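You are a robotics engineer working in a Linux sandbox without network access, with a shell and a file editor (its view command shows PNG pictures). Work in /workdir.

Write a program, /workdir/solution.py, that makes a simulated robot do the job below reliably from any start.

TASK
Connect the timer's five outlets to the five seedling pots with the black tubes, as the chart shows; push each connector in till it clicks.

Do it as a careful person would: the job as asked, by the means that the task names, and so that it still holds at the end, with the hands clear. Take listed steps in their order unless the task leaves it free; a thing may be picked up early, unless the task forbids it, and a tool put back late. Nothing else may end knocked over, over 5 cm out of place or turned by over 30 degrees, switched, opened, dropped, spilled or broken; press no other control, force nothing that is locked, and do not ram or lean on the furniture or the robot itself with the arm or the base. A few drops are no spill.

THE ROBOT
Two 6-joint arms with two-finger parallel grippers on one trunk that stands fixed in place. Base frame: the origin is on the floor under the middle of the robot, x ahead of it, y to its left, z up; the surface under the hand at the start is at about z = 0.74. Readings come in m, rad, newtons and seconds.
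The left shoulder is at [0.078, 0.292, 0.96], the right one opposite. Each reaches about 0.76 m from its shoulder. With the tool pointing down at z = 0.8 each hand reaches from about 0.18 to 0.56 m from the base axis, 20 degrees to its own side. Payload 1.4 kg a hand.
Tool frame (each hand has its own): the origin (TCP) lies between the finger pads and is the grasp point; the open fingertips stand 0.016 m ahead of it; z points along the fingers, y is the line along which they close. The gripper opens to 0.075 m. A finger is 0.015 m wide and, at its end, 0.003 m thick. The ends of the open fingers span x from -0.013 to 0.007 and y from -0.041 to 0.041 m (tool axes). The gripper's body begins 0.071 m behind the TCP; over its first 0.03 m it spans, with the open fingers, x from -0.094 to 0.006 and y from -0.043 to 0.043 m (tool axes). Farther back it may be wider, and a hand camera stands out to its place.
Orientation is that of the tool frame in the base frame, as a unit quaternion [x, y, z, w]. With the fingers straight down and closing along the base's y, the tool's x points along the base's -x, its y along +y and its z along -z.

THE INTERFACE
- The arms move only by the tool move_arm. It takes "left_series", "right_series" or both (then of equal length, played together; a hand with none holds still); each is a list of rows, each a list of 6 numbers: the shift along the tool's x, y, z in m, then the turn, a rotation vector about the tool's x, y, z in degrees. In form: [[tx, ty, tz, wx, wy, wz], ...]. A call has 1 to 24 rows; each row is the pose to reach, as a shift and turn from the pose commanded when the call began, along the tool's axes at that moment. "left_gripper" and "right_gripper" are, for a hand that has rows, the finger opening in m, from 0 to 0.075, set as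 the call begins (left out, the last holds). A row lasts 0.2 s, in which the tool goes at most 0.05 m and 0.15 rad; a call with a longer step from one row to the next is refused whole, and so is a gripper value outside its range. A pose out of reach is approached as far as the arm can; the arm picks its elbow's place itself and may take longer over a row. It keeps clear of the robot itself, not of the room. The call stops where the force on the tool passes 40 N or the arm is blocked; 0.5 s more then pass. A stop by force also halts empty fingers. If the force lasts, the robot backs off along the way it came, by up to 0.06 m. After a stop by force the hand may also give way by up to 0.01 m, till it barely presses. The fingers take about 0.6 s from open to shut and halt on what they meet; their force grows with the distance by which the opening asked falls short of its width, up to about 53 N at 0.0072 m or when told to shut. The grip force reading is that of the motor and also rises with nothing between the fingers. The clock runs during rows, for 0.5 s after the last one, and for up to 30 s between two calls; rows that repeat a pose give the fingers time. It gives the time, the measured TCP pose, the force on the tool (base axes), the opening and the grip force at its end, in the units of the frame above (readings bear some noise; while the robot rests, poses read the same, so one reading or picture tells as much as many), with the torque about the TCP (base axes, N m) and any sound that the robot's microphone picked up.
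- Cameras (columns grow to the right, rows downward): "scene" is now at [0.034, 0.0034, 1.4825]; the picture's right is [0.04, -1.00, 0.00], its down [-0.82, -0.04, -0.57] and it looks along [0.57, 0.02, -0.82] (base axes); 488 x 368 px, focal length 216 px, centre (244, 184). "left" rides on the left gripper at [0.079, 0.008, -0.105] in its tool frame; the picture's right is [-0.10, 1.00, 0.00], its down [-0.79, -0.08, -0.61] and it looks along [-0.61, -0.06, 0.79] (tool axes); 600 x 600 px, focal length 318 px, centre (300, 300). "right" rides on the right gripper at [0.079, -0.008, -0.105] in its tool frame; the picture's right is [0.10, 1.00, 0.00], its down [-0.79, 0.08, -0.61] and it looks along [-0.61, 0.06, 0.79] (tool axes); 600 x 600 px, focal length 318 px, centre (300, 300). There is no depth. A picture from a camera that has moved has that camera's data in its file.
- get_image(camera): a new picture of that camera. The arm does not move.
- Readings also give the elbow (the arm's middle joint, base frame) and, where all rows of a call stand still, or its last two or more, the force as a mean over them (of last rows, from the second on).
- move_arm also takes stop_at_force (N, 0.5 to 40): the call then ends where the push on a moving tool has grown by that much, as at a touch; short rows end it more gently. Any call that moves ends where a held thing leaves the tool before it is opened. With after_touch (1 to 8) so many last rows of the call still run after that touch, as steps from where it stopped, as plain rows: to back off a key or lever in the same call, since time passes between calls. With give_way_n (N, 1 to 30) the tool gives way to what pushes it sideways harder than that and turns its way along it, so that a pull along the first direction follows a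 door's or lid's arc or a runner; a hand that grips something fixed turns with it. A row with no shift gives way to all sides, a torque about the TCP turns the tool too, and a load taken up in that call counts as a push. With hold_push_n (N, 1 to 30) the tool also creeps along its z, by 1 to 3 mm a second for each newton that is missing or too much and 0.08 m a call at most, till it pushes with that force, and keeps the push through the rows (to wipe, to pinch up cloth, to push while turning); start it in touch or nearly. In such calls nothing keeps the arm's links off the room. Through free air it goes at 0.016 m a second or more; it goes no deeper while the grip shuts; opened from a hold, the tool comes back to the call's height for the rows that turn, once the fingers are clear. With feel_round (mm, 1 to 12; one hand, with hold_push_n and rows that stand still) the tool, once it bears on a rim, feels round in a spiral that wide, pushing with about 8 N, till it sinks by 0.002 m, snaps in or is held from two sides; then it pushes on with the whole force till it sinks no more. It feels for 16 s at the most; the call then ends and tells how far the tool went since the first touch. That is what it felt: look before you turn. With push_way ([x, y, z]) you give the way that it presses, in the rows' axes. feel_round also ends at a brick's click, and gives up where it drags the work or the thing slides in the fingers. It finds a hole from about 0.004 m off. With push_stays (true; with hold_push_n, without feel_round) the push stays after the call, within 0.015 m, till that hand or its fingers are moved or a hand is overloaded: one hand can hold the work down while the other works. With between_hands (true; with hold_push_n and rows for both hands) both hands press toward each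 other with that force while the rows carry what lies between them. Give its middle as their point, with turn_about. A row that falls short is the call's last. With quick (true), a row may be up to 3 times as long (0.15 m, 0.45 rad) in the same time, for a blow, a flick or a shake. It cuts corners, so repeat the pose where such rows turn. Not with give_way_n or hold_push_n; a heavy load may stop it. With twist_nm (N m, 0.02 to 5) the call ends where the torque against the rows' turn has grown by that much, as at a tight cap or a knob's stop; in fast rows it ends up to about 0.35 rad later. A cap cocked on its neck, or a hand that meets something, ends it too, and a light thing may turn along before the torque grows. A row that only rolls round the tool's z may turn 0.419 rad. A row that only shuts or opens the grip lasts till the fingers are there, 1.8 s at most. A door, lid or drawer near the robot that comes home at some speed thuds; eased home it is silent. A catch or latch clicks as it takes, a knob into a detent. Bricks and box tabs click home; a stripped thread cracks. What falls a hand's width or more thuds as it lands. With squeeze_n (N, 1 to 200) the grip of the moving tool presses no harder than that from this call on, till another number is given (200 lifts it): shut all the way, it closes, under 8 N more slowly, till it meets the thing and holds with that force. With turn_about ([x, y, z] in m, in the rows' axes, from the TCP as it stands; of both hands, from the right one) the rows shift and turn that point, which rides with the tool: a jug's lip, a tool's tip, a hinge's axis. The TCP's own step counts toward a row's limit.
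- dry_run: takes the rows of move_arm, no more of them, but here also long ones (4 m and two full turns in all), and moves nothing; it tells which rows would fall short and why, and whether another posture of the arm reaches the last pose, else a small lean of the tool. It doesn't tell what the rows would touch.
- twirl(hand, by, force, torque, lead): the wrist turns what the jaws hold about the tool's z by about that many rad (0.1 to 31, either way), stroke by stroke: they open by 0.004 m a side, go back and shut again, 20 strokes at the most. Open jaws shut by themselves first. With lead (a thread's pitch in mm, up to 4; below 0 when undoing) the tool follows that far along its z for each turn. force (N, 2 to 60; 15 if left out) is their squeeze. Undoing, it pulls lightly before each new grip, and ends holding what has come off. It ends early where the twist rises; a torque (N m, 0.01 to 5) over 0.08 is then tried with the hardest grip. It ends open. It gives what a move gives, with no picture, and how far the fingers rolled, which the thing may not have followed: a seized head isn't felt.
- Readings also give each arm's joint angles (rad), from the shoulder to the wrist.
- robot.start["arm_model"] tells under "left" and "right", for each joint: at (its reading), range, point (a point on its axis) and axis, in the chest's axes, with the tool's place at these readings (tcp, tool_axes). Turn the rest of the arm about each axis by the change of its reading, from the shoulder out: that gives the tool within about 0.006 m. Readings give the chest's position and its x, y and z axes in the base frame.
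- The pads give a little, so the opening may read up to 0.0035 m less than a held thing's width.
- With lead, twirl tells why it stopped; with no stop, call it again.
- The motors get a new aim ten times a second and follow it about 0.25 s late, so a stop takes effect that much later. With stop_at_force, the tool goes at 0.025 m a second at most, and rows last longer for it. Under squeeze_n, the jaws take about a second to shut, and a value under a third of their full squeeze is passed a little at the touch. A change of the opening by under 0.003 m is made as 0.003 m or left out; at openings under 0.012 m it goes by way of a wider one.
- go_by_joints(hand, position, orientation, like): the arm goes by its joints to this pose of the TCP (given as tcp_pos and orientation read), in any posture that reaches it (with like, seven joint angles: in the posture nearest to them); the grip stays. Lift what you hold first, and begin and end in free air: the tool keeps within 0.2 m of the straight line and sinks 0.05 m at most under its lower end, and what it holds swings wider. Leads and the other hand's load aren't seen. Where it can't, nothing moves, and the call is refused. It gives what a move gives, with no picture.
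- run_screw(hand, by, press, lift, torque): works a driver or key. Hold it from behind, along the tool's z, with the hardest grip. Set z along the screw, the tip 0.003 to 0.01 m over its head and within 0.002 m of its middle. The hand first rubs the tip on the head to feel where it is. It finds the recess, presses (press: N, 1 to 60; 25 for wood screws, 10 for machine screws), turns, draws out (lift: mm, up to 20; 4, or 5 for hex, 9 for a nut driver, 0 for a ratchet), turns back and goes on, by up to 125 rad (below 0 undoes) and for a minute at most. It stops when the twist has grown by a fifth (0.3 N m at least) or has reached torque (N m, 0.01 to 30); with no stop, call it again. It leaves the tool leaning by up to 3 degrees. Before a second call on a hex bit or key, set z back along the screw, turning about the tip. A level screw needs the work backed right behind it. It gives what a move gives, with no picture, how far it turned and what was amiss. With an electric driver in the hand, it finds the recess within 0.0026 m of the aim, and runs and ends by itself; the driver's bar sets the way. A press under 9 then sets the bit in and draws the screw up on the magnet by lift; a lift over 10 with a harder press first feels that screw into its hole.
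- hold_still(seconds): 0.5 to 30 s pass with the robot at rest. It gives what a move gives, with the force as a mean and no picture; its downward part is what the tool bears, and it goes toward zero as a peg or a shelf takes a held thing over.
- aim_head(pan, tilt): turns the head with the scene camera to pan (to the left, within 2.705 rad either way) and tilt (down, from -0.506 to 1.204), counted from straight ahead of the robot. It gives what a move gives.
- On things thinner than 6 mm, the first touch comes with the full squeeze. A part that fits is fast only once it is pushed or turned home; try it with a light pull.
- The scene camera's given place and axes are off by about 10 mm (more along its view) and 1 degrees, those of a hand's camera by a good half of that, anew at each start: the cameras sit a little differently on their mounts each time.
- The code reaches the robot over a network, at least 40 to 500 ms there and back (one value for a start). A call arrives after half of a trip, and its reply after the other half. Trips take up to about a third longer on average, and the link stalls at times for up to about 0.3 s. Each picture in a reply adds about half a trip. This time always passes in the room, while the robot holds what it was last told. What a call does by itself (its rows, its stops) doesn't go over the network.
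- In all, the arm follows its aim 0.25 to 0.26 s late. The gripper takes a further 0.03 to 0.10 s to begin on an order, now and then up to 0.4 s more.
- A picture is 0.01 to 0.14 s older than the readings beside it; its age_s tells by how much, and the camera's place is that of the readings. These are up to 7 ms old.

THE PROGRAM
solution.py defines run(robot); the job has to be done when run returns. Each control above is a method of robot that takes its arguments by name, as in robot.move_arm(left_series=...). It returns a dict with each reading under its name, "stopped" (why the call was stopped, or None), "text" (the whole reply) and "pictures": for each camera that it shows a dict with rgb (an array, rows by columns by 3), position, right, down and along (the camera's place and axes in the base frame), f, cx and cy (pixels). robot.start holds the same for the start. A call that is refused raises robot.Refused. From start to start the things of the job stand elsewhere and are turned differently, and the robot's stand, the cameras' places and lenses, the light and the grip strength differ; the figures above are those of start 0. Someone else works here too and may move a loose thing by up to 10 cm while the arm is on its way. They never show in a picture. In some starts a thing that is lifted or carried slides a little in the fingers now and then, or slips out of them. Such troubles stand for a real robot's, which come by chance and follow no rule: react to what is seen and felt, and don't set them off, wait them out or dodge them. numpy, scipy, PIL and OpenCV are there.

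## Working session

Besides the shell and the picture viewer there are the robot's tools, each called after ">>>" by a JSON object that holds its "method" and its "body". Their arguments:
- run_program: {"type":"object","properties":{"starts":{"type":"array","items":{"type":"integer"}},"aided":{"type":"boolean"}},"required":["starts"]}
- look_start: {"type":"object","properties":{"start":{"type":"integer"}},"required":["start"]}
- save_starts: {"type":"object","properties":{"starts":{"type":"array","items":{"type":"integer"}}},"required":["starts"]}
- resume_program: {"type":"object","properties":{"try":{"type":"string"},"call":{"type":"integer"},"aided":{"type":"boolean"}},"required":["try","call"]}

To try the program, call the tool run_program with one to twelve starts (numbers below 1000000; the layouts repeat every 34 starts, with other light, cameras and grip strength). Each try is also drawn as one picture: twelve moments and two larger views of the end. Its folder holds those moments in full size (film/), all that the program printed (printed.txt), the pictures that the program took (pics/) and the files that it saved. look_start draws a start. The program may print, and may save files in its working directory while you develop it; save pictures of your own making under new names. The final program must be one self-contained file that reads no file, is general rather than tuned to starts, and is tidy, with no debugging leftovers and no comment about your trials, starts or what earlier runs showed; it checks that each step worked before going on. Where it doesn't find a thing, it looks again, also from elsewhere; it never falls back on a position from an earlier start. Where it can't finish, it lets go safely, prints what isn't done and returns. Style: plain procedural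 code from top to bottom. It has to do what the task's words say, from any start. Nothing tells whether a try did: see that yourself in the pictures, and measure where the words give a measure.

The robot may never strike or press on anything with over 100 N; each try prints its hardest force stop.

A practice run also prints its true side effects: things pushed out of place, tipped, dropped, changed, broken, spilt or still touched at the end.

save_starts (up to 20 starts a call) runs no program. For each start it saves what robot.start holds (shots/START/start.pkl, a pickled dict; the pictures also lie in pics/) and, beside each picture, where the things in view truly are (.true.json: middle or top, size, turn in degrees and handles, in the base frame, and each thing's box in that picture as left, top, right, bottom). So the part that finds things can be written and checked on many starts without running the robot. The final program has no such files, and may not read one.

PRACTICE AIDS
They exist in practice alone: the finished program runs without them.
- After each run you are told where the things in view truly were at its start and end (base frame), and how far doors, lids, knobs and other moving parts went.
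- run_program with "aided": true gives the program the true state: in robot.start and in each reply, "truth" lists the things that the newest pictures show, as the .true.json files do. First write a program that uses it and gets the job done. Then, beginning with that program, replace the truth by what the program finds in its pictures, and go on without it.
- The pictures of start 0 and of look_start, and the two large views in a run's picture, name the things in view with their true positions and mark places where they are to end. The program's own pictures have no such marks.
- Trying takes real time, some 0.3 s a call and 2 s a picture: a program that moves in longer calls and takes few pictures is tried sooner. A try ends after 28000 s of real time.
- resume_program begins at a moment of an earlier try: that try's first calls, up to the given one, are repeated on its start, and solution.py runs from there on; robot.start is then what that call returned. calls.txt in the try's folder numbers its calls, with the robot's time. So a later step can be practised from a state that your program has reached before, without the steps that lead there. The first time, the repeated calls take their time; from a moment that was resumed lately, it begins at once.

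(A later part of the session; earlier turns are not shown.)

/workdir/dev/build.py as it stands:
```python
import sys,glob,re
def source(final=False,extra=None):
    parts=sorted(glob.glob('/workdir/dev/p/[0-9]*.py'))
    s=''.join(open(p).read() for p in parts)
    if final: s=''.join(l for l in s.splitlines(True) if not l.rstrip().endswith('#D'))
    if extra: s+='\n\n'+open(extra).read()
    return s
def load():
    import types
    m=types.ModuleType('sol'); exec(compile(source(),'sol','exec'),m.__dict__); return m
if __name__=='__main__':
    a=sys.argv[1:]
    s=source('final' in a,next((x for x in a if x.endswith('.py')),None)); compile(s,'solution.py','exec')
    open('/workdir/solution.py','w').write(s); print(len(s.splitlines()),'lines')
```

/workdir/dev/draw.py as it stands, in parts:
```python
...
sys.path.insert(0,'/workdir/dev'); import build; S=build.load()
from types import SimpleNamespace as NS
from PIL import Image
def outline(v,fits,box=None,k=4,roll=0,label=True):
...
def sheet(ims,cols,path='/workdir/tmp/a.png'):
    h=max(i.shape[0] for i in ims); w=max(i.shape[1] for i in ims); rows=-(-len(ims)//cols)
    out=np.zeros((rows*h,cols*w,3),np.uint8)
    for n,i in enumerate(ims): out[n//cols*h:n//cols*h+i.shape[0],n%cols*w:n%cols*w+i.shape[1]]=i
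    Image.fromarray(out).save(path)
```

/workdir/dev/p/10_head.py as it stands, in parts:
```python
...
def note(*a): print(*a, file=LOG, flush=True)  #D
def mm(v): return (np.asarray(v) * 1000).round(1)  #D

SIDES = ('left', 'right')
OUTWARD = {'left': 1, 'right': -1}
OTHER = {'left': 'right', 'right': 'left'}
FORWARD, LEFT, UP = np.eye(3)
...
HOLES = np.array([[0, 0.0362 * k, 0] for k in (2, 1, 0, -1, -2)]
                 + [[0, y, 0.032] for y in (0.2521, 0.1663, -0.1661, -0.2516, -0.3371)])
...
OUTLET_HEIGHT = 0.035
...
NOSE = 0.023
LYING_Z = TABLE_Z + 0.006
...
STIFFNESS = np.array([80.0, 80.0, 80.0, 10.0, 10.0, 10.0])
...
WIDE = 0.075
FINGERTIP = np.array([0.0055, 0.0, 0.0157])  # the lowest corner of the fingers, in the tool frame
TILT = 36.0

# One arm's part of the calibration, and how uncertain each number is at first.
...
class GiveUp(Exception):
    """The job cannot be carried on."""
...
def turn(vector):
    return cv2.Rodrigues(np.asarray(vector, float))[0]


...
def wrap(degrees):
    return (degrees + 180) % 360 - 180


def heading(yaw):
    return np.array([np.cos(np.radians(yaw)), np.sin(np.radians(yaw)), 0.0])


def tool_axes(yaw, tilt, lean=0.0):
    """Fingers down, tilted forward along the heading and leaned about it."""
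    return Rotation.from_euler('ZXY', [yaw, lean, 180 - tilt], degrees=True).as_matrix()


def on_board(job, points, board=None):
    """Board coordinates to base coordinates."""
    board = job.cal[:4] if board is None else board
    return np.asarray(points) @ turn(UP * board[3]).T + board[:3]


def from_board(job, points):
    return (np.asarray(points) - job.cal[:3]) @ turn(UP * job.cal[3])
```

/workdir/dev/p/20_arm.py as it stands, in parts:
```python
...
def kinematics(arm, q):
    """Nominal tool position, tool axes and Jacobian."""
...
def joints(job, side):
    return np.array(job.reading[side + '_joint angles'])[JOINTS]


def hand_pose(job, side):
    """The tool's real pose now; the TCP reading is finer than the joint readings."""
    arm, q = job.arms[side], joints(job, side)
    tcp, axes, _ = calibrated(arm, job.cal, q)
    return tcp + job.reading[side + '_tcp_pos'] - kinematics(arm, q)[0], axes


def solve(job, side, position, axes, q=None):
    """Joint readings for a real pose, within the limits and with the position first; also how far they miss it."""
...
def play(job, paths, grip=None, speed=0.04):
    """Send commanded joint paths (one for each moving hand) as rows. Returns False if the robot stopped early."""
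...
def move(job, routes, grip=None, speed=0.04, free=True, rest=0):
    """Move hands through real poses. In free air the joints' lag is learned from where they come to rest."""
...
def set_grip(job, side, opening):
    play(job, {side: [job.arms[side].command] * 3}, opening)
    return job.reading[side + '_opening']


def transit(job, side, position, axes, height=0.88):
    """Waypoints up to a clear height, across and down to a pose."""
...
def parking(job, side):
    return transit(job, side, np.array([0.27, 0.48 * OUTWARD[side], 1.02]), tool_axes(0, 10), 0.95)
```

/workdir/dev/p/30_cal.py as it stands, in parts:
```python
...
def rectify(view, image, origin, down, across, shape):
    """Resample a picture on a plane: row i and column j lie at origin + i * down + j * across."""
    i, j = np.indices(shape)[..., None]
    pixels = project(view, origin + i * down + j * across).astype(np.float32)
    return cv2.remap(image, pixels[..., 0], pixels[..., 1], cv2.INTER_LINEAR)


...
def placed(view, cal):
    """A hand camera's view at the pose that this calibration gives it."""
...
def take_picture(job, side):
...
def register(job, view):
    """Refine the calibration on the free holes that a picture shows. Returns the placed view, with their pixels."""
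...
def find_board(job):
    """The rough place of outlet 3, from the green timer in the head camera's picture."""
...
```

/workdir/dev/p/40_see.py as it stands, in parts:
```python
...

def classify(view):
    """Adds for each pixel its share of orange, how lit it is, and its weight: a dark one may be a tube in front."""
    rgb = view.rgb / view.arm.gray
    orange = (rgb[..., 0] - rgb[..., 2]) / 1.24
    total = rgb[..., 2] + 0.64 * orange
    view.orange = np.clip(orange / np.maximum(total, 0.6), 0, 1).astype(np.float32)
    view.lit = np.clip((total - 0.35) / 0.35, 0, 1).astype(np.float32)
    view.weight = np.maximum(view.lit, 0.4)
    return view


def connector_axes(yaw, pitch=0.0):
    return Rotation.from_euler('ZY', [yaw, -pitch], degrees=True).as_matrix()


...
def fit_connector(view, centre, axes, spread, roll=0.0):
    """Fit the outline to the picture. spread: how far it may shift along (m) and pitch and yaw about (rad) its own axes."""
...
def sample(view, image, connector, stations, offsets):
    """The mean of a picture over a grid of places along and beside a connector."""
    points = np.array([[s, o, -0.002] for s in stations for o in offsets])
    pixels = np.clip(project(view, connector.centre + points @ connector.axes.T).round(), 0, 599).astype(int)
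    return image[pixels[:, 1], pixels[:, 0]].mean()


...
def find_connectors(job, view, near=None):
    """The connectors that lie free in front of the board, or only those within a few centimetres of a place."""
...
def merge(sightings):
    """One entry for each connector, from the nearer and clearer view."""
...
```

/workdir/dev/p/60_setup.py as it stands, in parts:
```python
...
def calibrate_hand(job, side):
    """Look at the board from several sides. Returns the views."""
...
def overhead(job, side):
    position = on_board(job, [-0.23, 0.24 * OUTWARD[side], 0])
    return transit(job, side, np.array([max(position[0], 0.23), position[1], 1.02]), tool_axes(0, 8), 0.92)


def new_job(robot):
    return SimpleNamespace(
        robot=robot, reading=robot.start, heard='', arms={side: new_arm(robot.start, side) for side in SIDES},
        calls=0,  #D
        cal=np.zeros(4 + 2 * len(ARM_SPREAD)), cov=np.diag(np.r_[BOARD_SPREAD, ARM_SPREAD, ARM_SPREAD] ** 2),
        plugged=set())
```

```bash
cd /workdir && cat > tmp/t8.py <<'E'
import sys; sys.path.insert(0,'/workdir/dev')
from draw import *
st=pickle.load(open('shots/0/start.pkl','rb'))
job=S.new_job(NS(start=st))
print(job.arms['left'].limits)
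for bx,by in ((0.42,-0.08),(0.42,0.14),(0.56,-0.08),(0.56,0.14),(0.49,0.03)):
    job.cal[:4]=[bx,by,0.775,0]
    for side in S.SIDES:
        o=[]
        for h in range(10):
            p=S.on_board(job,S.HOLES[h])+[-0.03,0,0.01]
            q,m=S.solve(job,side,p,S.tool_axes(0,36)); J=S.kinematics(job.arms[side],q)[2]
            c=q+J[:3].T@[20,0,-4]/S.STIFFNESS
            lim=job.arms[side].limits
            o.append('%3.0f/%5.2f'%(m*1000,min((c-lim[0]).min(),(lim[1]-c).min())))
        print(bx,by,side[0],' '.join(o))
E
python3 tmp/t8.py; python3 - <<'E'
import sys; sys.path.insert(0,'/workdir/dev')
from draw import *
keep,cal,cov=pickle.load(open('/workdir/runs/015_start21/keep.pkl','rb')); job=NS(cal=cal)
ims=[]
for v in (keep['left'][0],keep['top'][0]):
  im=S.rectify(v,v.rgb,S.on_board(job,[0.04,0.32,-0.025]),-S.FORWARD*.00025,-S.LEFT*.00025,(280,1000)).copy()
  for x in (0,-0.005,-0.01): cv2.line(im,(0,int((0.04-x)/.00025)),(60,int((0.04-x)/.00025)),(0,255,255),1); cv2.line(im,(400,int((0.04-x)/.00025)),(460,int((0.04-x)/.00025)),(0,255,255),1)
  ims.append(im)
sheet(ims,1)
E
```

```text
[[-2.5831 -1.5359  0.0349 -1.5359  0.0349 -2.0595]
 [ 3.0194  2.0595  3.0543  1.5359  3.1067  2.0595]]
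0.42 -0.08 l   0/ 0.88   0/ 0.84   0/ 0.81   0/ 0.79   0/ 0.77   0/ 0.76   0/ 0.96  18/ 0.41  44/ 0.42  83/ 0.42
0.42 -0.08 r   0/ 0.89   0/ 0.94   0/ 0.95   0/ 0.85   0/ 0.77   0/ 0.60   0/ 0.81   0/ 0.66   0/ 0.64   0/ 0.74
0.42 0.14 l   0/ 0.66   0/ 0.72   0/ 0.79   0/ 0.88   0/ 0.97   0/ 0.70   0/ 0.63   0/ 0.86   0/ 0.79   4/ 0.41
0.42 0.14 r   7/ 0.40   0/ 0.61   0/ 0.77   0/ 0.80   0/ 0.82  69/ 0.42  36/ 0.42   0/ 0.91   0/ 0.89   0/ 0.71
0.56 -0.08 l   0/ 1.02   0/ 0.92   0/ 0.59   6/ 0.39  15/ 0.40   0/ 1.29   0/ 1.14  42/ 0.41  78/ 0.41 128/ 0.41
0.56 -0.08 r   0/ 1.04   0/ 1.08   0/ 1.13   0/ 1.19   0/ 1.24  21/ 0.40   0/ 0.39   0/ 1.23   0/ 1.22   0/ 1.29
0.56 0.14 l   0/ 1.16   0/ 1.20   0/ 1.23   0/ 1.17   0/ 1.12   0/ 1.26   0/ 1.22   0/ 0.99   6/ 0.40  27/ 0.40
0.56 0.14 r  31/ 0.40  21/ 0.40  12/ 0.40   3/ 0.39   0/ 0.72 114/ 0.42  64/ 0.41   0/ 1.06   0/ 1.18   0/ 1.28
0.49 0.03 l   0/ 1.11   0/ 1.05   0/ 1.00   0/ 0.96   0/ 0.92   0/ 0.93   0/ 1.00   0/ 0.53  21/ 0.41  47/ 0.41
0.49 0.03 r   0/ 0.86   0/ 0.89   0/ 0.93   0/ 0.97   0/ 1.02  39/ 0.41  14/ 0.40   0/ 1.10   0/ 0.97   0/ 0.93
```

View /workdir/tmp/a.png

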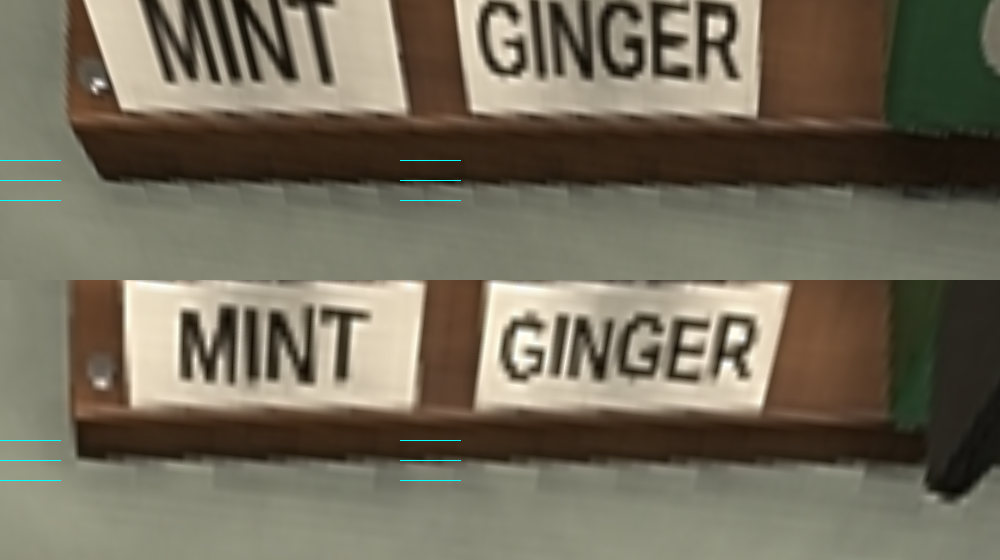

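```bash
cd /workdir && cat > dev/p/70_plan.py <<'E'
# ---------------------------------------------------------------- choosing what to do

def collides(job, position, axes, opening, margin=0.004):
    """Whether the gripper at this pose would touch the table, the board or a connector that is plugged in."""
    fingers = [[x, side * (opening / 2 + thickness), z] for z, front, thickness in FINGER for x in (0.006, front) for side in (-1, 1)]
    x, y, z = from_board(job, position + np.vstack([fingers, HAND]) @ axes.T).T
    top = np.where((np.abs(y + 0.045) < 0.355) & (x > -margin), np.where(x > 0.015, 0.105, 0.046), -1.0)
    for hole in HOLES[list(job.plugged)]:
        top = np.where((x > -0.05) & (np.abs(y - hole[1]) < 0.012), np.maximum(top, hole[2] + 0.01), top)
    return np.any(z < top) or np.any(z[len(fingers):] < 0.012 - OUTLET_HEIGHT)


def reaches(job, side, position, axes):
    return solve(job, side, position, axes)[1] < 0.002


def grasp_pose(connector, grasp):
    """The fingertips stand on the table beside the connector, a little behind its middle."""
    yaw = connector.yaw + grasp.twist
    axes = tool_axes(yaw, grasp.tilt, grasp.lean)
    drop = 0.0062 - 0.006 * abs(np.sin(np.radians(grasp.lean)))
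    return connector.centre - 0.0037 * heading(connector.yaw) - drop * UP - axes @ FINGERTIP, axes


def find_grasp(job, connector, sides, styles):
    """The best of these ways of taking hold that one of the hands can make."""
    options = []
    for side in sides:
        awkward = np.clip(-OUTWARD[side] * (connector.centre[1] / 0.3 + 0.5 * heading(connector.yaw)[1]), -0.3, 2)
        for cost, twist, tilt, lean in styles:
            failed = sum(1.0 + 1.5 * (tried == (side, twist, tilt, lean)) for place, tried in job.failures
                         if np.linalg.norm(place - connector.centre) < 0.02 and tried[0] == side)
            opening = 0.026 + 0.0002 * abs(wrap(2 * twist) / 2) - 0.0001 * abs(lean)
            options.append(SimpleNamespace(side=side, twist=twist, tilt=tilt, lean=lean, opening=opening, cost=cost + awkward + failed))
    for grasp in sorted(options, key=lambda option: option.cost):
        position, axes = grasp_pose(connector, grasp)
        if not collides(job, position, axes, grasp.opening) and reaches(job, grasp.side, position, axes):
            return grasp
    return None


def hands_for(job, hole):
    position, axes = on_board(job, HOLES[hole] + [-0.025, 0, 0.01]), tool_axes(np.degrees(job.cal[3]), TILT)
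    return [side for side in SIDES if reaches(job, side, position, axes)]


def choose_first_end(job, line):
    """A connector near the board and clear of others, and the socket of the line that lies on its side."""
    options = []
    for hole, other in (line, line[::-1]):
        for connector in job.free:
            side = 'left' if heading(connector.yaw)[1] > 0 else 'right'
            if side in job.hands[hole]:
                grasp = find_grasp(job, connector, [side], FIRM_GRASPS)
                crossed = (HOLES[hole, 1] - HOLES[other, 1]) * OUTWARD[side] < 0
                troubles = sum(np.linalg.norm(place - connector.centre) < 0.05 for place, _ in job.failures)
                cost = (-10 * from_board(job, connector.centre)[0] + 4 * connector.clutter + 4 * crossed + 0.7 * (hole > other)
                        + (0.4 * grasp.cost if grasp else 1.2) + troubles)
                options.append((cost, connector, hole, grasp))
    if not options:
        return (job.free[0], line[0], None) if job.free else (None, None, None)
    return min(options, key=lambda option: option[0])[1:]


def choose_spot(job, side, connector, hole, anchor):
    """A clear place, within the tube's length, where the held connector can be laid for a hand that reaches the hole."""
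    tcp, tool = hand_pose(job, side)
    spots = []
    for x, y, yaw in itertools.product((-0.08, -0.12, -0.16, -0.2), np.arange(-0.36, 0.45, 0.03), (*range(-90, 91, 30), None)):
        yaw = connector.yaw if yaw is None else yaw
        spot = SimpleNamespace(centre=np.r_[on_board(job, [x, y, 0])[:2], LYING_Z], yaw=yaw, axes=connector_axes(yaw))
        shift, view = spot.centre - connector.centre, job.above['left' if y > 0 else 'right']
        if anchor is None or np.linalg.norm(spot.centre - 0.1 * heading(yaw) - anchor) < 0.33:
            clutter = 1 - sample(view, view.bare, spot, np.linspace(-0.03, 0.035, 9), np.linspace(-0.025, 0.025, 9))
            visits = sum(np.linalg.norm(spot.centre - place) < 0.05 for place, _ in job.failures)
            spot.cost = (8 * np.linalg.norm(shift) - 6 * min(0, shift @ heading(connector.yaw)) + 8 * clutter + visits
                         + abs(wrap(yaw - connector.yaw)) / 50)
            spots.append(spot)
    fallback = None
    for spot in sorted(spots, key=lambda spot: spot.cost)[:250]:
        swing = turn(UP * np.radians(spot.yaw - connector.yaw))
        position, axes = spot.centre + swing @ (tcp - connector.centre), swing @ tool
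        if not collides(job, position, axes, 0.03) and reaches(job, side, position, axes):
            fallback = fallback or (spot, position, axes)
            if find_grasp(job, spot, job.hands[hole], FIRM_GRASPS[:3]):
                return spot, position, axes
    return fallback or (connector, tcp, tool)


def follow(job, before, mate, anchor):
    """The connectors now seen that may be the mate, the likeliest first; the others are taken to stay in place."""
    def moved(old, new, scale):
        step = np.linalg.norm((old.centre - new.centre)[:2]) + 0.0004 * abs(wrap(old.yaw - new.yaw))
        return np.log1p((step / scale) ** 2)

    ranked = []
    for candidate in job.free:
        rest = [c for c in job.free if c is not candidate]
        gains = np.array([min(moved(old, new, 0.006) - 8, 0) for old in before for new in rest]).reshape(len(before), len(rest))
        if np.linalg.norm(candidate.centre - anchor) < 0.52:
            ranked.append((gains[linear_sum_assignment(gains)].sum() + 0.6 * moved(mate, candidate, 0.02), candidate))
    gains = np.array([min(moved(old, new, 0.006) - 8, 0) for old in before for new in job.free]).reshape(len(before), len(job.free))
    ranked.append((gains[linear_sum_assignment(gains)].sum() + 6.5, None))
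    ranked.sort(key=lambda entry: entry[0])
    note('   follow', [(round(cost - ranked[0][0], 1), c and describe(job, c)) for cost, c in ranked[:3]])  #D
    return [candidate for cost, candidate in ranked if cost < ranked[0][0] + 1.5]


E
cat > dev/p/80_act.py <<'E'
# ---------------------------------------------------------------- handling connectors

def holding(job, side):
    return job.reading[side + '_opening'] > 0.009


def make_room(job, side, place):
    """Move the other hand outward if it is over the place where this hand is to work."""
    other = OTHER[side]
    position, axes = hand_pose(job, other)
    short = 0.24 - (position[1] - place[1]) * OUTWARD[other]
    if short > 0.02:
        move(job, {other: [(position + short * OUTWARD[other] * LEFT, axes)]})


def survey(job):
    """Look down on the table with both hands."""
    move(job, {side: overhead(job, side) for side in SIDES}, WIDE, rest=1)
    job.above = {side: register(job, take_picture(job, side)) for side in SIDES}
    for side, view in job.above.items():
        corner = on_board(job, [-0.02, 0.15 + 0.24 * OUTWARD[side], LYING_Z - job.cal[2]])
        view.arm.gray = np.median(rectify(view, view.rgb, corner, -0.004 * FORWARD, -0.004 * LEFT, (60, 75)), axis=(0, 1))
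    job.free = merge([c for view in job.above.values() for c in find_connectors(job, view)])
    note('SURVEY', len(job.free), 'plugged', job.plugged, [describe(job, c) for c in job.free])  #D


def pick(job, connector, grasp):
    """Close in on a connector with the hand's camera and shut the fingers on it. Returns it as last seen, or None."""
    side, target = grasp.side, connector
    note('PICK', describe(job, connector), vars(grasp))  #D
    make_room(job, side, connector.centre)
    for _ in range(3):
        position, axes = grasp_pose(connector, grasp)
        if collides(job, position, axes, grasp.opening, 0.001):
            return None
        move(job, {side: transit(job, side, position + 0.075 * UP, axes)}, grasp.opening, rest=1)
        sightings = find_connectors(job, register(job, take_picture(job, side)), connector.centre)
        sightings = [c for c in sightings if min(job.free, key=lambda old: difference(old, c)) is target]
        seen = min(sightings, key=lambda c: difference(c, connector), default=None)
        note('   hover', seen and (describe(job, seen), mm(seen.centre - connector.centre), round(seen.score, 2)))  #D
        if seen is None or difference(seen, connector) > 0.045:
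            return None
        settled, connector = difference(seen, connector) < 0.015, seen
        if settled:
            break
    position, axes = grasp_pose(connector, grasp)
    if np.linalg.norm(hand_pose(job, side)[0] - position - 0.075 * UP) > 0.03:
        return None
    press = 0.003 + np.clip(connector.centre[2] - LYING_Z, 0, 0.003)
    move(job, {side: [(position + 0.03 * UP, axes), (position - press * UP, axes)]}, speed=0.015, free=False, rest=1)
    opening = set_grip(job, side, 0.0)
    note('   grip', opening, 'at', mm((hand_pose(job, side)[0] - position) @ connector_axes(connector.yaw)))  #D
    return connector if holding(job, side) else None


def measure_held(job, side, held, spread):
    """Where the connector sits in the fingers, in the tool frame."""
    view = classify(placed(take_picture(job, side), job.cal), 0.55)
    fit = fit_connector(view, view.tcp + view.tool @ held.centre, view.tool @ held.axes, spread, 30.0)
    centre, axes = (fit.centre - view.tcp) @ view.tool, view.tool.T @ fit.axes
    pitch = np.degrees(np.arctan2(axes[2, 0], -axes[0, 0]))
    note('   held', mm(centre), 'tilt', pitch.round(1), 'yaw', np.degrees(axes[1, 0]).round(1), 'score', round(fit.score, 2), 'spill', round(fit.spill, 2), 'call', view.call)  #D
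    return SimpleNamespace(centre=centre, axes=axes, nose=centre + NOSE * axes[:, 0], score=fit.score, pitch=pitch)


def level(job, held):
    """The tool's axes that point the held connector straight at the board."""
    return tool_axes(np.degrees(job.cal[3] - held.axes[1, 0]), 90 - held.pitch if False else held.pitch)


def sits_well(job, side, held, hole):
    """Whether the fingers hold one connector alone, by its body, and leave room to push it home."""
    axes = level(job, held)
    seated = on_board(job, HOLES[hole] + [0.01, 0, 0]) - axes @ held.nose
    pad = (held.centre - FINGERTIP) @ axes.T @ turn(UP * job.cal[3])
    return (0.0105 < job.reading[side + '_opening'] < 0.0138 and held.score > 0.55 and abs(held.pitch - TILT) < 12
            and -0.003 < pad[0] < 0.011 and pad[2] > 0.002 and reaches(job, side, seated - 0.005 * FORWARD, axes))


def tug(job, side, connector, steps):
    """Pull the held end away along its tube till the other hand sees one other connector follow. Returns that one."""
    watcher = OTHER[side]
    view = register(job, take_picture(job, watcher))
    still = find_connectors(job, view)
    job.free = [c for c in job.free if difference(c, connector) > 0.012 and all(difference(c, s) > 0.02 for s in still)]
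    position, axes = hand_pose(job, side)
    for _ in range(steps):
        ahead = position + 0.045 * heading(connector.yaw)
        ahead[0] = np.clip(ahead[0], 0.2, on_board(job, [-0.07, 0, 0])[0])
        position = ahead if solve(job, side, ahead, axes)[1] < 0.01 else position + 0.09 * UP
        if position[2] > 1.1 or not move(job, {side: [(position, axes)]}, speed=0.02, rest=1) or not holding(job, side):
            return None
        last, view = view, register(job, take_picture(job, watcher))
        seen = [c for c in find_connectors(job, view) if np.linalg.norm((c.centre - position)[:2]) > 0.08]
        movers = [c for c in seen if last.orange[c.pixels[:, 1], c.pixels[:, 0]].mean() < 0.45]
        note('   tug', [(describe(job, c), round(np.linalg.norm(c.centre - position), 3)) for c in movers], len(seen))  #D
        if len(movers) == 1 and 0.36 < np.linalg.norm(movers[0].centre - position) < 0.53:
            job.free = merge(seen + job.free)
            return movers[0]
    return None


def let_go(job, side, opening=0.03):
    set_grip(job, side, opening)
    position, axes = hand_pose(job, side)
    away = -0.025 if from_board(job, position)[0] > -0.05 else 0.0
    move(job, {side: [(position + [away, 0, 0.035], axes), (position + [away, 0, 0.07], axes)]}, speed=0.025, free=False)


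def lay_down(job, side, lying, pose, hole, anchor):
    """Lay the connector, which the hand took at this pose, on a clear spot. Returns the spot."""
    spot, position, axes = choose_spot(job, side, lying, pose, hole, anchor)
    note('   lay down at', describe(job, spot))  #D
    make_room(job, side, position)
    here, here_axes = hand_pose(job, side)
    height = max(here[2], 0.83 if np.linalg.norm(position - here) > 0.08 else 0.78)
    clear = min(here[0], on_board(job, [-0.06, 0, 0])[0])
    move(job, {side: [(np.r_[here[:2], max(here[2], 0.78)], here_axes), (np.r_[clear, here[1], height], here_axes),
                      (np.r_[position[:2], height], axes), (position + 0.001 * UP, axes)]}, speed=0.025, free=False)
    let_go(job, side)
    return spot


def push_home(job, side, nose):
    """Raise the push step by step till the connector clicks; stop if it bears on the face or skids."""
    arm, start = job.arms[side], nose()
    base, jacobian = arm.command, kinematics(arm, joints(job, side))[2]
    way = turn(UP * job.cal[3])[:, 0]
    for force in (4, 8, 12, 15, 18, 21, 25):
        advance = np.linalg.solve(jacobian, np.r_[(0.002 + 0.0005 * force) * way, 0, 0, 0])
        load = force * (way - 0.2 * UP) @ jacobian[:3] / STIFFNESS
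        done, now = play(job, {side: [base + advance + load] * 2}, speed=0.02), nose()
        depth = now[0] - FLEX * force
        note('   push', force, mm(now), 'depth', mm(depth), job.reading[side + '_wrist_force'], job.heard, job.reading[side + '_opening'])  #D
        if 'snap' in job.heard or not done or np.linalg.norm((now - start)[1:]) > 0.003 + 0.0002 * force:
            break
        if force >= 12 and depth < 0.0025 or depth > 0.015:
            break
    clicked, loaded = 'snap' in job.heard, joints(job, side)
    if done:
        play(job, {side: [loaded - np.linalg.solve(jacobian, np.r_[FLEX * force * way, 0, 0, 0]) - arm.lag.mean(0)]})
    return clicked


def insert(job, side, held, hole):
    """Carry the held connector to a hole and push it in. Returns whether it clicked."""
    def pose(offset):
        axes = level(job, held)
        return on_board(job, HOLES[hole] + offset) - axes @ held.nose, axes

    def nose():
        tcp, tool = hand_pose(job, side)
        return from_board(job, tcp + tool @ held.nose) - HOLES[hole]

    note('INSERT', side, hole)  #D
    make_room(job, side, pose(0)[0])
    here, here_axes = hand_pose(job, side)
    height = max(0.86, here[2])
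    route = [(np.r_[min(here[0], pose([-0.06, 0, 0])[0][0]), here[1], height], here_axes), pose([-0.06, 0, 0.85 - job.cal[2] - HOLES[hole, 2]])]
    for beside in np.array([0.021, -0.021, 0.03]) * OUTWARD[side]:
        if not move(job, {side: route + [pose([-0.025, beside, 0.013])]}, speed=0.03, rest=1) or not holding(job, side):
            return False
        route = []
        if hole in register(job, take_picture(job, side)).holes:
            break
    else:
        return False
    aim = np.zeros(3)
    for search in SEARCH:
        search = np.r_[0, search]
        for attempt in range(3):
            if not move(job, {side: [pose(aim + search + [-0.018, 0, 0])]}, speed=0.02, free=False) or not holding(job, side):
                return False
            if attempt == 0:
                held = measure_held(job, side, held, [0.002, 0.0005, 0.002, 0.05, 0.02])
                if not sits_well(job, side, held, hole):
                    return False
            move(job, {side: [pose(aim + search + [0.002, 0, 0])]}, speed=0.005, free=False)
            miss = (nose() - search) * [0, 1, 1]
            note('   poke', mm(search), 'aim', mm(aim), 'nose', mm(nose()))  #D
            aim = np.clip(aim - 0.7 * miss, -0.008, 0.008)
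            if np.linalg.norm(miss) < 0.0011:
                break
        if np.linalg.norm(miss) < 0.003 and push_home(job, side, nose):
            return True
    return False


E
cat > dev/p/90_main.py <<'E'
# ---------------------------------------------------------------- the job

def handle(job, connector, hole, grasp, anchor, steps):
    """Plug a connector in or, failing that, lay it in a better place.

    With steps, it is tugged first. Returns whether it clicked, its other end if that was seen, and where it went.
    """
    firm = grasp is not None
    grasp = grasp or find_grasp(job, connector, SIDES, ANY_GRASPS)
    if grasp is None:
        job.failures.append((connector.centre, ('', 0, 0, 0)))
        return False, None, connector
    side, lying, mate = grasp.side, pick(job, connector, grasp), None
    if lying is not None:
        tcp, tool = pose = hand_pose(job, side)
        if firm:
            move(job, {side: [(tcp + 0.025 * UP, tool)]}, speed=0.02, free=False, rest=1)
            held = measure_held(job, side, USUAL_HOLD, [0.002, 0.0007, 0.002, 0.05, 0.03])
            if sits_well(job, side, held, hole):
                mate = tug(job, side, lying, steps) if steps else None
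                if holding(job, side) and (mate is None) == (anchor is not None) and insert(job, side, held, hole):
                    job.plugged.add(hole)
                    let_go(job, side, 0.025)
                    return True, mate, None
    job.failures.append((connector.centre, (side, grasp.twist, grasp.tilt, grasp.lean)))
    if lying is not None and holding(job, side):
        return False, mate, lay_down(job, side, lying, pose, hole, anchor)
    dropped = SimpleNamespace(centre=hand_pose(job, side)[0], yaw=connector.yaw)
    let_go(job, side)
    return False, mate, connector if lying is None else dropped


def connect(job, line):
    """Join the two holes of a line with one tube."""
    for _ in range(12):
        connector, hole, grasp = choose_first_end(job, line)
        if connector is None:
            survey(job)
            continue
        clicked, mate, _ = handle(job, connector, hole, grasp, None, 7)
        others = [c for c in job.free if c is not mate]
        survey(job)
        if clicked:
            break
    else:
        raise GiveUp('no tube could be plugged in for outlet %d' % (line[0] + 1))
    anchor, hole = on_board(job, HOLES[hole]), sum(line) - hole
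    for _ in range(14):
        candidates = [c for c in follow(job, others, mate, anchor) if c is not None]
        if not candidates:
            survey(job)
            continue
        mate = candidates[0]
        others = [c for c in job.free if c is not mate]
        clicked, _, mate = handle(job, mate, hole, find_grasp(job, mate, job.hands[hole], FIRM_GRASPS), anchor, 0)
        survey(job)
        if clicked:
            return
    raise GiveUp('the second end of the tube of outlet %d could not be plugged in' % (line[0] + 1))


def run(robot):
    job = new_job(robot)
    try:
        move(job, {side: parking(job, side) for side in SIDES}, WIDE)
        job.cal[:4] = find_board(job)
        views = []
        for side in SIDES:
            views += calibrate_hand(job, side)
            move(job, {side: parking(job, side)})
        lines = [(3, 6), (0, 7), (2, 8), (1, 5), (4, 9)]
        job.hands = [hands_for(job, hole) for hole in range(len(HOLES))]
        survey(job)
        for line in lines[:MAXLINES]:
            connect(job, line)
        print('All five lines are connected.')
    except GiveUp as reason:
        print('Not done:', reason)
    except Exception:  #D
        note(traceback.format_exc()); print(traceback.format_exc()[-600:])  #D
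    move(job, {side: parking(job, side) for side in SIDES}, WIDE)
MAXLINES = 2  #D
E
python3 - <<'E'
import re
def sub(p,a,b):
    s=open(p).read(); assert a in s,(p,a); open(p,'w').write(s.replace(a,b))
H='/workdir/dev/p/10_head.py'
sub(H,"from types import SimpleNamespace\n","import itertools\nfrom types import SimpleNamespace\n")
sub(H,"TILT = 36.0\n","""FLEX = 0.00033  # how far the links give for each newton of push

# The gripper's shape in the tool frame: a finger's (z, front edge, thickness), and corners of the body and camera.
FINGER = ((0.016, -0.005, 0.003), (0.006, -0.013, 0.005), (-0.004, -0.022, 0.007), (-0.017, -0.033, 0.013),
          (-0.031, -0.045, 0.021), (-0.047, -0.065, 0.03))
HAND = np.array([[x, side * y, z] for side in (-1, 1) for x, y, z in (
    (-0.1, 0.05, -0.057), (-0.05, 0.05, -0.065), (0.006, 0.05, -0.071), (-0.1, 0.05, -0.11), (0.03, 0.04, -0.17), (0.1, 0.025, -0.112))])

# Ways of taking hold, as (cost, twist from the connector's heading, tilt, lean). Only the firm ones serve for pushing.
TILT = 36.0
FIRM_GRASPS = sorted((abs(twist) / 30 + abs(lean) / 10, twist, TILT, lean) for twist in (0, -15, 15, -30, 30) for lean in (0, -10, 10))
ANY_GRASPS = sorted((abs(twist) / 30 + abs(lean) / 14 + flip / 360 + (TILT - tilt) / 60, twist + flip, tilt, lean)
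                    for twist in (0, -20, 20, -40, 40) for flip in (0, 180) for tilt in (TILT, 12.0) for lean in (0, -14, 14, -28, 28))

# Where the nipple is tried, as (y, z) from where the hole is seen.
SEARCH = 0.001 * np.array([(0, 0), (0, 0), (0, -1.6), (0, 1.6), (1.6, 0), (-1.6, 0), (0, -3), (0, 3)])
""")
sub(H,"def on_board(","""def difference(one, other):
    \"\"\"How far two sightings of a connector lie apart, with a turn of 25 degrees counted as a centimetre.\"\"\"
    return np.linalg.norm((one.centre - other.centre)[:2]) + 0.0004 * abs(wrap(one.yaw - other.yaw))


def describe(job, c): return '(%.0f %.0f %.0f y%.0f c%.2f)' % (*(1000 * from_board(job, c.centre) + [0, 0, 29]), c.yaw, getattr(c, 'clutter', 0))  #D
def on_board(""")
P='/workdir/dev/p/70_plan.py'
sub(P,"""    def moved(old, new, scale):
        step = np.linalg.norm((old.centre - new.centre)[:2]) + 0.0004 * abs(wrap(old.yaw - new.yaw))
        return np.log1p((step / scale) ** 2)

    ranked = []
    for candidate in job.free:
        rest = [c for c in job.free if c is not candidate]
        gains = np.array([min(moved(old, new, 0.006) - 8, 0) for old in before for new in rest]).reshape(len(before), len(rest))
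        if np.linalg.norm(candidate.centre - anchor) < 0.52:
            ranked.append((gains[linear_sum_assignment(gains)].sum() + 0.6 * moved(mate, candidate, 0.02), candidate))
    gains = np.array([min(moved(old, new, 0.006) - 8, 0) for old in before for new in job.free]).reshape(len(before), len(job.free))
    ranked.append((gains[linear_sum_assignment(gains)].sum() + 6.5, None))
""","""    ranked = []
    for candidate in [None] + [c for c in job.free if np.linalg.norm(c.centre - anchor) < 0.52]:
        rest = [c for c in job.free if c is not candidate]
        steps = np.array([difference(old, new) for old in before for new in rest]).reshape(len(before), len(rest))
        costs = np.minimum(np.log1p((steps / 0.006) ** 2) - 8, 0)
        own = 0.6 * np.log1p((difference(mate, candidate) / 0.02) ** 2) - 6.5 if candidate else 0
        ranked.append((costs[linear_sum_assignment(costs)].sum() + own, candidate))
""")
sub(P,"def choose_spot(job, side, connector, hole, anchor):","def choose_spot(job, side, connector, pose, hole, anchor):")
sub(P,"    tcp, tool = hand_pose(job, side)\n    spots = []","    (tcp, tool), spots = pose, []")
A='/workdir/dev/p/80_act.py'
sub(A,"90 - held.pitch if False else held.pitch","held.pitch")
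sub(A,"def holding(job, side):","""def usual_hold():
    \"\"\"Where a firm grasp puts the connector, in the tool frame.\"\"\"
    connector = SimpleNamespace(centre=np.zeros(3), yaw=0.0)
    position, axes = grasp_pose(connector, SimpleNamespace(twist=0, tilt=TILT, lean=0))
    return SimpleNamespace(centre=-position @ axes, axes=axes.T)


def holding(job, side):""")
sub('/workdir/dev/p/90_main.py',"USUAL_HOLD","usual_hold()")
E='/workdir/dev/p/40_see.py'
sub(E,"def classify(view):","def classify(view, full=1.0):")
sub(E,"np.clip(orange / np.maximum(total, 0.6), 0, 1)","np.clip(orange / np.maximum(total, 0.6) / full, 0, 1)")
sub(E,"    view.weight = np.maximum(view.lit, 0.4)\n","    view.weight, view.bare = np.maximum(view.lit, 0.4), view.lit * (1 - view.orange)\n")
U='/workdir/dev/p/60_setup.py'
sub(U,"tool_axes(0, 8), 0.92","tool_axes(0, 12), 0.92")
sub(U,"plugged=set())","plugged=set(), failures=[], free=[], above={}, hands=[])")
E
python3 dev/build.py; python3 - <<'E'
import sys; sys.path.insert(0,'/workdir/dev')
from draw import *
h=S.usual_hold(); print(h.centre,h.axes)
E
```

```text
976 lines
[-0.0011  0.      0.0129] [[-0.809   0.     -0.5878]
 [ 0.      1.      0.    ]
 [ 0.5878  0.     -0.809 ]]
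```

>>> {"method": "run_program", "body": {"starts": [0,2,23], "aided": true}}

```text
start 0: the program ran to its end; ended at 324 s after 173 calls; force stops 0; side effects: none; picture: runs/016_start0/film.png
truly, at the start (base frame, m): drip tube middle [0.294, 0.009, 0.743]; tube connector middle [0.294, 0.263, 0.746], turned 0.0 degrees; tube connector middle [0.295, -0.245, 0.746], turned -180.0 degrees; drip tube middle [0.336, 0.051, 0.743]; tube connector middle [0.34, 0.305, 0.746], turned -1.0 degrees; tube connector middle [0.332, -0.203, 0.746], turned 179.0 degrees; drip tube middle [0.381, 0.158, 0.744]; tube connector middle [0.384, 0.411, 0.746], turned 2.0 degrees; tube connector middle [0.379, -0.095, 0.746], turned -177.0 degrees; drip tube middle [0.391, 0.062, 0.743]; tube connector middle [0.355, 0.313, 0.746], turned 10.0 degrees; tube connector middle [0.408, -0.191, 0.746], turned -177.0 degrees; drip tube middle [0.462, 0.083, 0.743]; tube connector middle [0.445, 0.336, 0.746], turned 4.0 degrees; tube connector middle [0.48, -0.171, 0.746], turned -176.0 degrees
truly, at the end (base frame, m): drip tube middle [0.294, 0.009, 0.743]; tube connector middle [0.294, 0.263, 0.746], turned 0.0 degrees; tube connector middle [0.295, -0.245, 0.746], turned -180.0 degrees; drip tube middle [0.329, -0.02, 0.743]; tube connector middle [0.337, 0.234, 0.746], turned -2.0 degrees; tube connector middle [0.349, -0.271, 0.746], turned -166.0 degrees; drip tube middle [0.357, 0.088, 0.745]; tube connector middle [0.302, 0.335, 0.746], turned 5.0 degrees; tube connector middle [0.419, -0.158, 0.746], turned -172.0 degrees; drip tube middle [0.388, 0.0, 0.744]; tube connector middle [0.355, 0.249, 0.746], turned 19.0 degrees; tube connector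 middle [0.388, -0.253, 0.746], turned -179.0 degrees; drip tube middle [0.356, 0.19, 0.746]; tube connector middle [0.346, 0.443, 0.746], turned 6.0 degrees; tube connector middle [0.336, -0.062, 0.746], turned 173.0 degrees; brown sampler box lid flap middle [0.445, 0.613, 0.741], turned to 0.0 degrees (shut 90.0, open 0.0)
truly, parts that move: brown sampler box lid flap turns from 90 (shut) to 0 (open) degrees: 0 at the start, 0 to 0 on the way, 0 at the end; brown sampler box right lid wing turns from 90 (shut) to 0 (open) degrees: 0 at the start, 0 to 0 on the way, 0 at the end; brown sampler box lid turns from 90 (shut) to 0 (open) degrees: 0 at the start, 0 to 0 on the way, 0 at the end; brown sampler box left lid wing turns from 90 (shut) to 0 (open) degrees: 0 at the start, 0 to 0 on the way, 0 at the end; brown sampler box right back ear turns from 90 (shut) to 0 (open) degrees: 0 at the start, 0 to 0 on the way, 0 at the end
Not done: no tube could be plugged in for outlet 4

start 2: the program ran to its end; ended at 294 s after 171 calls; force stops 0; side effects: none; picture: runs/016_start2/film.png
truly, at the start (base frame, m): drip tube middle [0.231, -0.133, 0.743]; tube connector middle [0.24, 0.121, 0.746], turned -2.0 degrees; tube connector middle [0.221, -0.386, 0.746], turned 178.0 degrees; drip tube middle [0.287, 0.022, 0.744]; tube connector middle [0.301, 0.274, 0.746], turned 6.0 degrees; tube connector middle [0.275, -0.229, 0.746], turned -174.0 degrees; drip tube middle [0.29, -0.051, 0.743]; tube connector middle [0.28, 0.203, 0.746], turned 0.0 degrees; tube connector middle [0.303, -0.304, 0.746], turned -177.0 degrees; drip tube middle [0.351, -0.069, 0.743]; tube connector middle [0.343, 0.185, 0.746], turned 2.0 degrees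; tube connector middle [0.359, -0.323, 0.746], turned -178.0 degrees; drip tube middle [0.43, -0.029, 0.743]; tube connector middle [0.432, 0.225, 0.746], turned -1.0 degrees; tube connector middle [0.428, -0.283, 0.746], turned 179.0 degrees; brown sampler box lid flap middle [0.395, 0.463, 0.741], turned to 0.0 degrees (shut 90.0, open 0.0)
truly, at the end (base frame, m): drip tube middle [0.231, -0.133, 0.743]; tube connector middle [0.24, 0.121, 0.746], turned -2.0 degrees; tube connector middle [0.221, -0.386, 0.746], turned 178.0 degrees; drip tube middle [0.286, 0.022, 0.744]; tube connector middle [0.302, 0.275, 0.746], turned 3.0 degrees; tube connector middle [0.275, -0.23, 0.746], turned -175.0 degrees; drip tube middle [0.291, -0.103, 0.743]; tube connector middle [0.279, 0.151, 0.746], turned 2.0 degrees; tube connector middle [0.296, -0.358, 0.746], turned -179.0 degrees; drip tube middle [0.305, -0.168, 0.744]; tube connector middle [0.347, 0.082, 0.746], turned -4.0 degrees; tube connector middle [0.252, -0.416, 0.746], turned 167.0 degrees; drip tube middle [0.304, 0.104, 0.744]; tube connector middle [0.334, 0.356, 0.746], turned -12.0 degrees; tube connector middle [0.258, -0.145, 0.747], turned 162.0 degrees; brown sampler box right lid wing middle [0.299, 0.561, 0.741], turned to 0.0 degrees (shut 90.0, open 0.0)
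truly, parts that move: brown sampler box lid flap turns from 90 (shut) to 0 (open) degrees: 0 at the start, 0 to 0 on the way, 0 at the end; brown sampler box right lid wing turns from 90 (shut) to 0 (open) degrees: 0 at the start, 0 to 0 on the way, 0 at the end; brown sampler box lid turns from 90 (shut) to 0 (open) degrees: 0 at the start, 0 to 0 on the way, 0 at the end; brown sampler box right back ear turns from 90 (shut) to 0 (open) degrees: 0 at the start, 0 to 0 on the way, 0 at the end; brown sampler box back wall turns from 90 (shut) to 0 (open) degrees: -0 at the start, -0 to -0 on the way, -0 at the end; brown sampler box left lid wing turns from 90 (shut) to 0 (open) degrees: 0 at the start, 0 to 0 on the way, 0 at the end
Not done: no tube could be plugged in for outlet 4

start 23: the program ran to its end; ended at 356 s after 173 calls; force stops 1, the hardest at 40 N; side effects: none; picture: runs/016_start23/film.png
truly, at the start (base frame, m): drip tube middle [0.345, 0.04, 0.743]; tube connector middle [0.327, 0.293, 0.746], turned 2.0 degrees; tube connector middle [0.354, -0.213, 0.746], turned 177.0 degrees; drip tube middle [0.313, -0.079, 0.744]; tube connector middle [0.4, 0.143, 0.747], turned -41.0 degrees; tube connector middle [0.346, -0.319, 0.746], turned -159.0 degrees; drip tube middle [0.369, -0.102, 0.743]; tube connector middle [0.365, 0.153, 0.746], turned 1.0 degrees; tube connector middle [0.373, -0.356, 0.746], turned -179.0 degrees; drip tube middle [0.428, -0.14, 0.743]; tube connector middle [0.43, 0.114, 0.746], turned 0.0 degrees; tube connector middle [0.426, -0.394, 0.746], turned 180.0 degrees; drip tube middle [0.458, -0.066, 0.743]; tube connector middle [0.464, 0.188, 0.746], turned -1.0 degrees; tube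 connector middle [0.452, -0.32, 0.746], turned 179.0 degrees
truly, at the end (base frame, m): drip tube middle [0.343, 0.04, 0.743]; tube connector middle [0.327, 0.293, 0.746], turned 2.0 degrees; tube connector middle [0.356, -0.214, 0.746], turned -179.0 degrees; drip tube middle [0.284, -0.005, 0.746]; tube connector middle [0.296, 0.221, 0.747], turned -17.0 degrees; tube connector middle [0.428, -0.108, 0.748], turned -81.0 degrees; drip tube middle [0.341, -0.077, 0.746]; tube connector middle [0.378, 0.168, 0.746], turned -18.0 degrees; tube connector middle [0.397, -0.316, 0.746], turned -151.0 degrees; drip tube middle [0.333, -0.114, 0.746]; tube connector middle [0.436, 0.114, 0.746], turned -32.0 degrees; tube connector middle [0.295, -0.36, 0.746], turned 179.0 degrees; drip tube middle [0.29, 0.043, 0.745]; tube connector middle [0.381, 0.269, 0.746], turned -24.0 degrees; tube connector middle [0.32, -0.183, 0.746], turned -144.0 degrees; brown sampler box right lid wing middle [0.349, 0.611, 0.741], turned to 0.0 degrees (shut 90.0, open 0.0)
truly, parts that move: brown sampler box right lid wing turns from 90 (shut) to 0 (open) degrees: 0 at the start, 0 to 0 on the way, 0 at the end; brown sampler box lid flap turns from 90 (shut) to 0 (open) degrees: 0 at the start, 0 to 0 on the way, 0 at the end; brown sampler box lid turns from 90 (shut) to 0 (open) degrees: 0 at the start, 0 to 0 on the way, 0 at the end; brown sampler box right back ear turns from 90 (shut) to 0 (open) degrees: 0 at the start, 0 to 0 on the way, 0 at the end; brown sampler box left lid wing turns from 90 (shut) to 0 (open) degrees: 0 at the start, 0 to 0 on the way, 0 at the end; brown sampler box back wall turns from 90 (shut) to 0 (open) degrees: -0 at the start, -0 to -0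 on the way, -0 at the end
Not done: no tube could be plugged in for outlet 4
```

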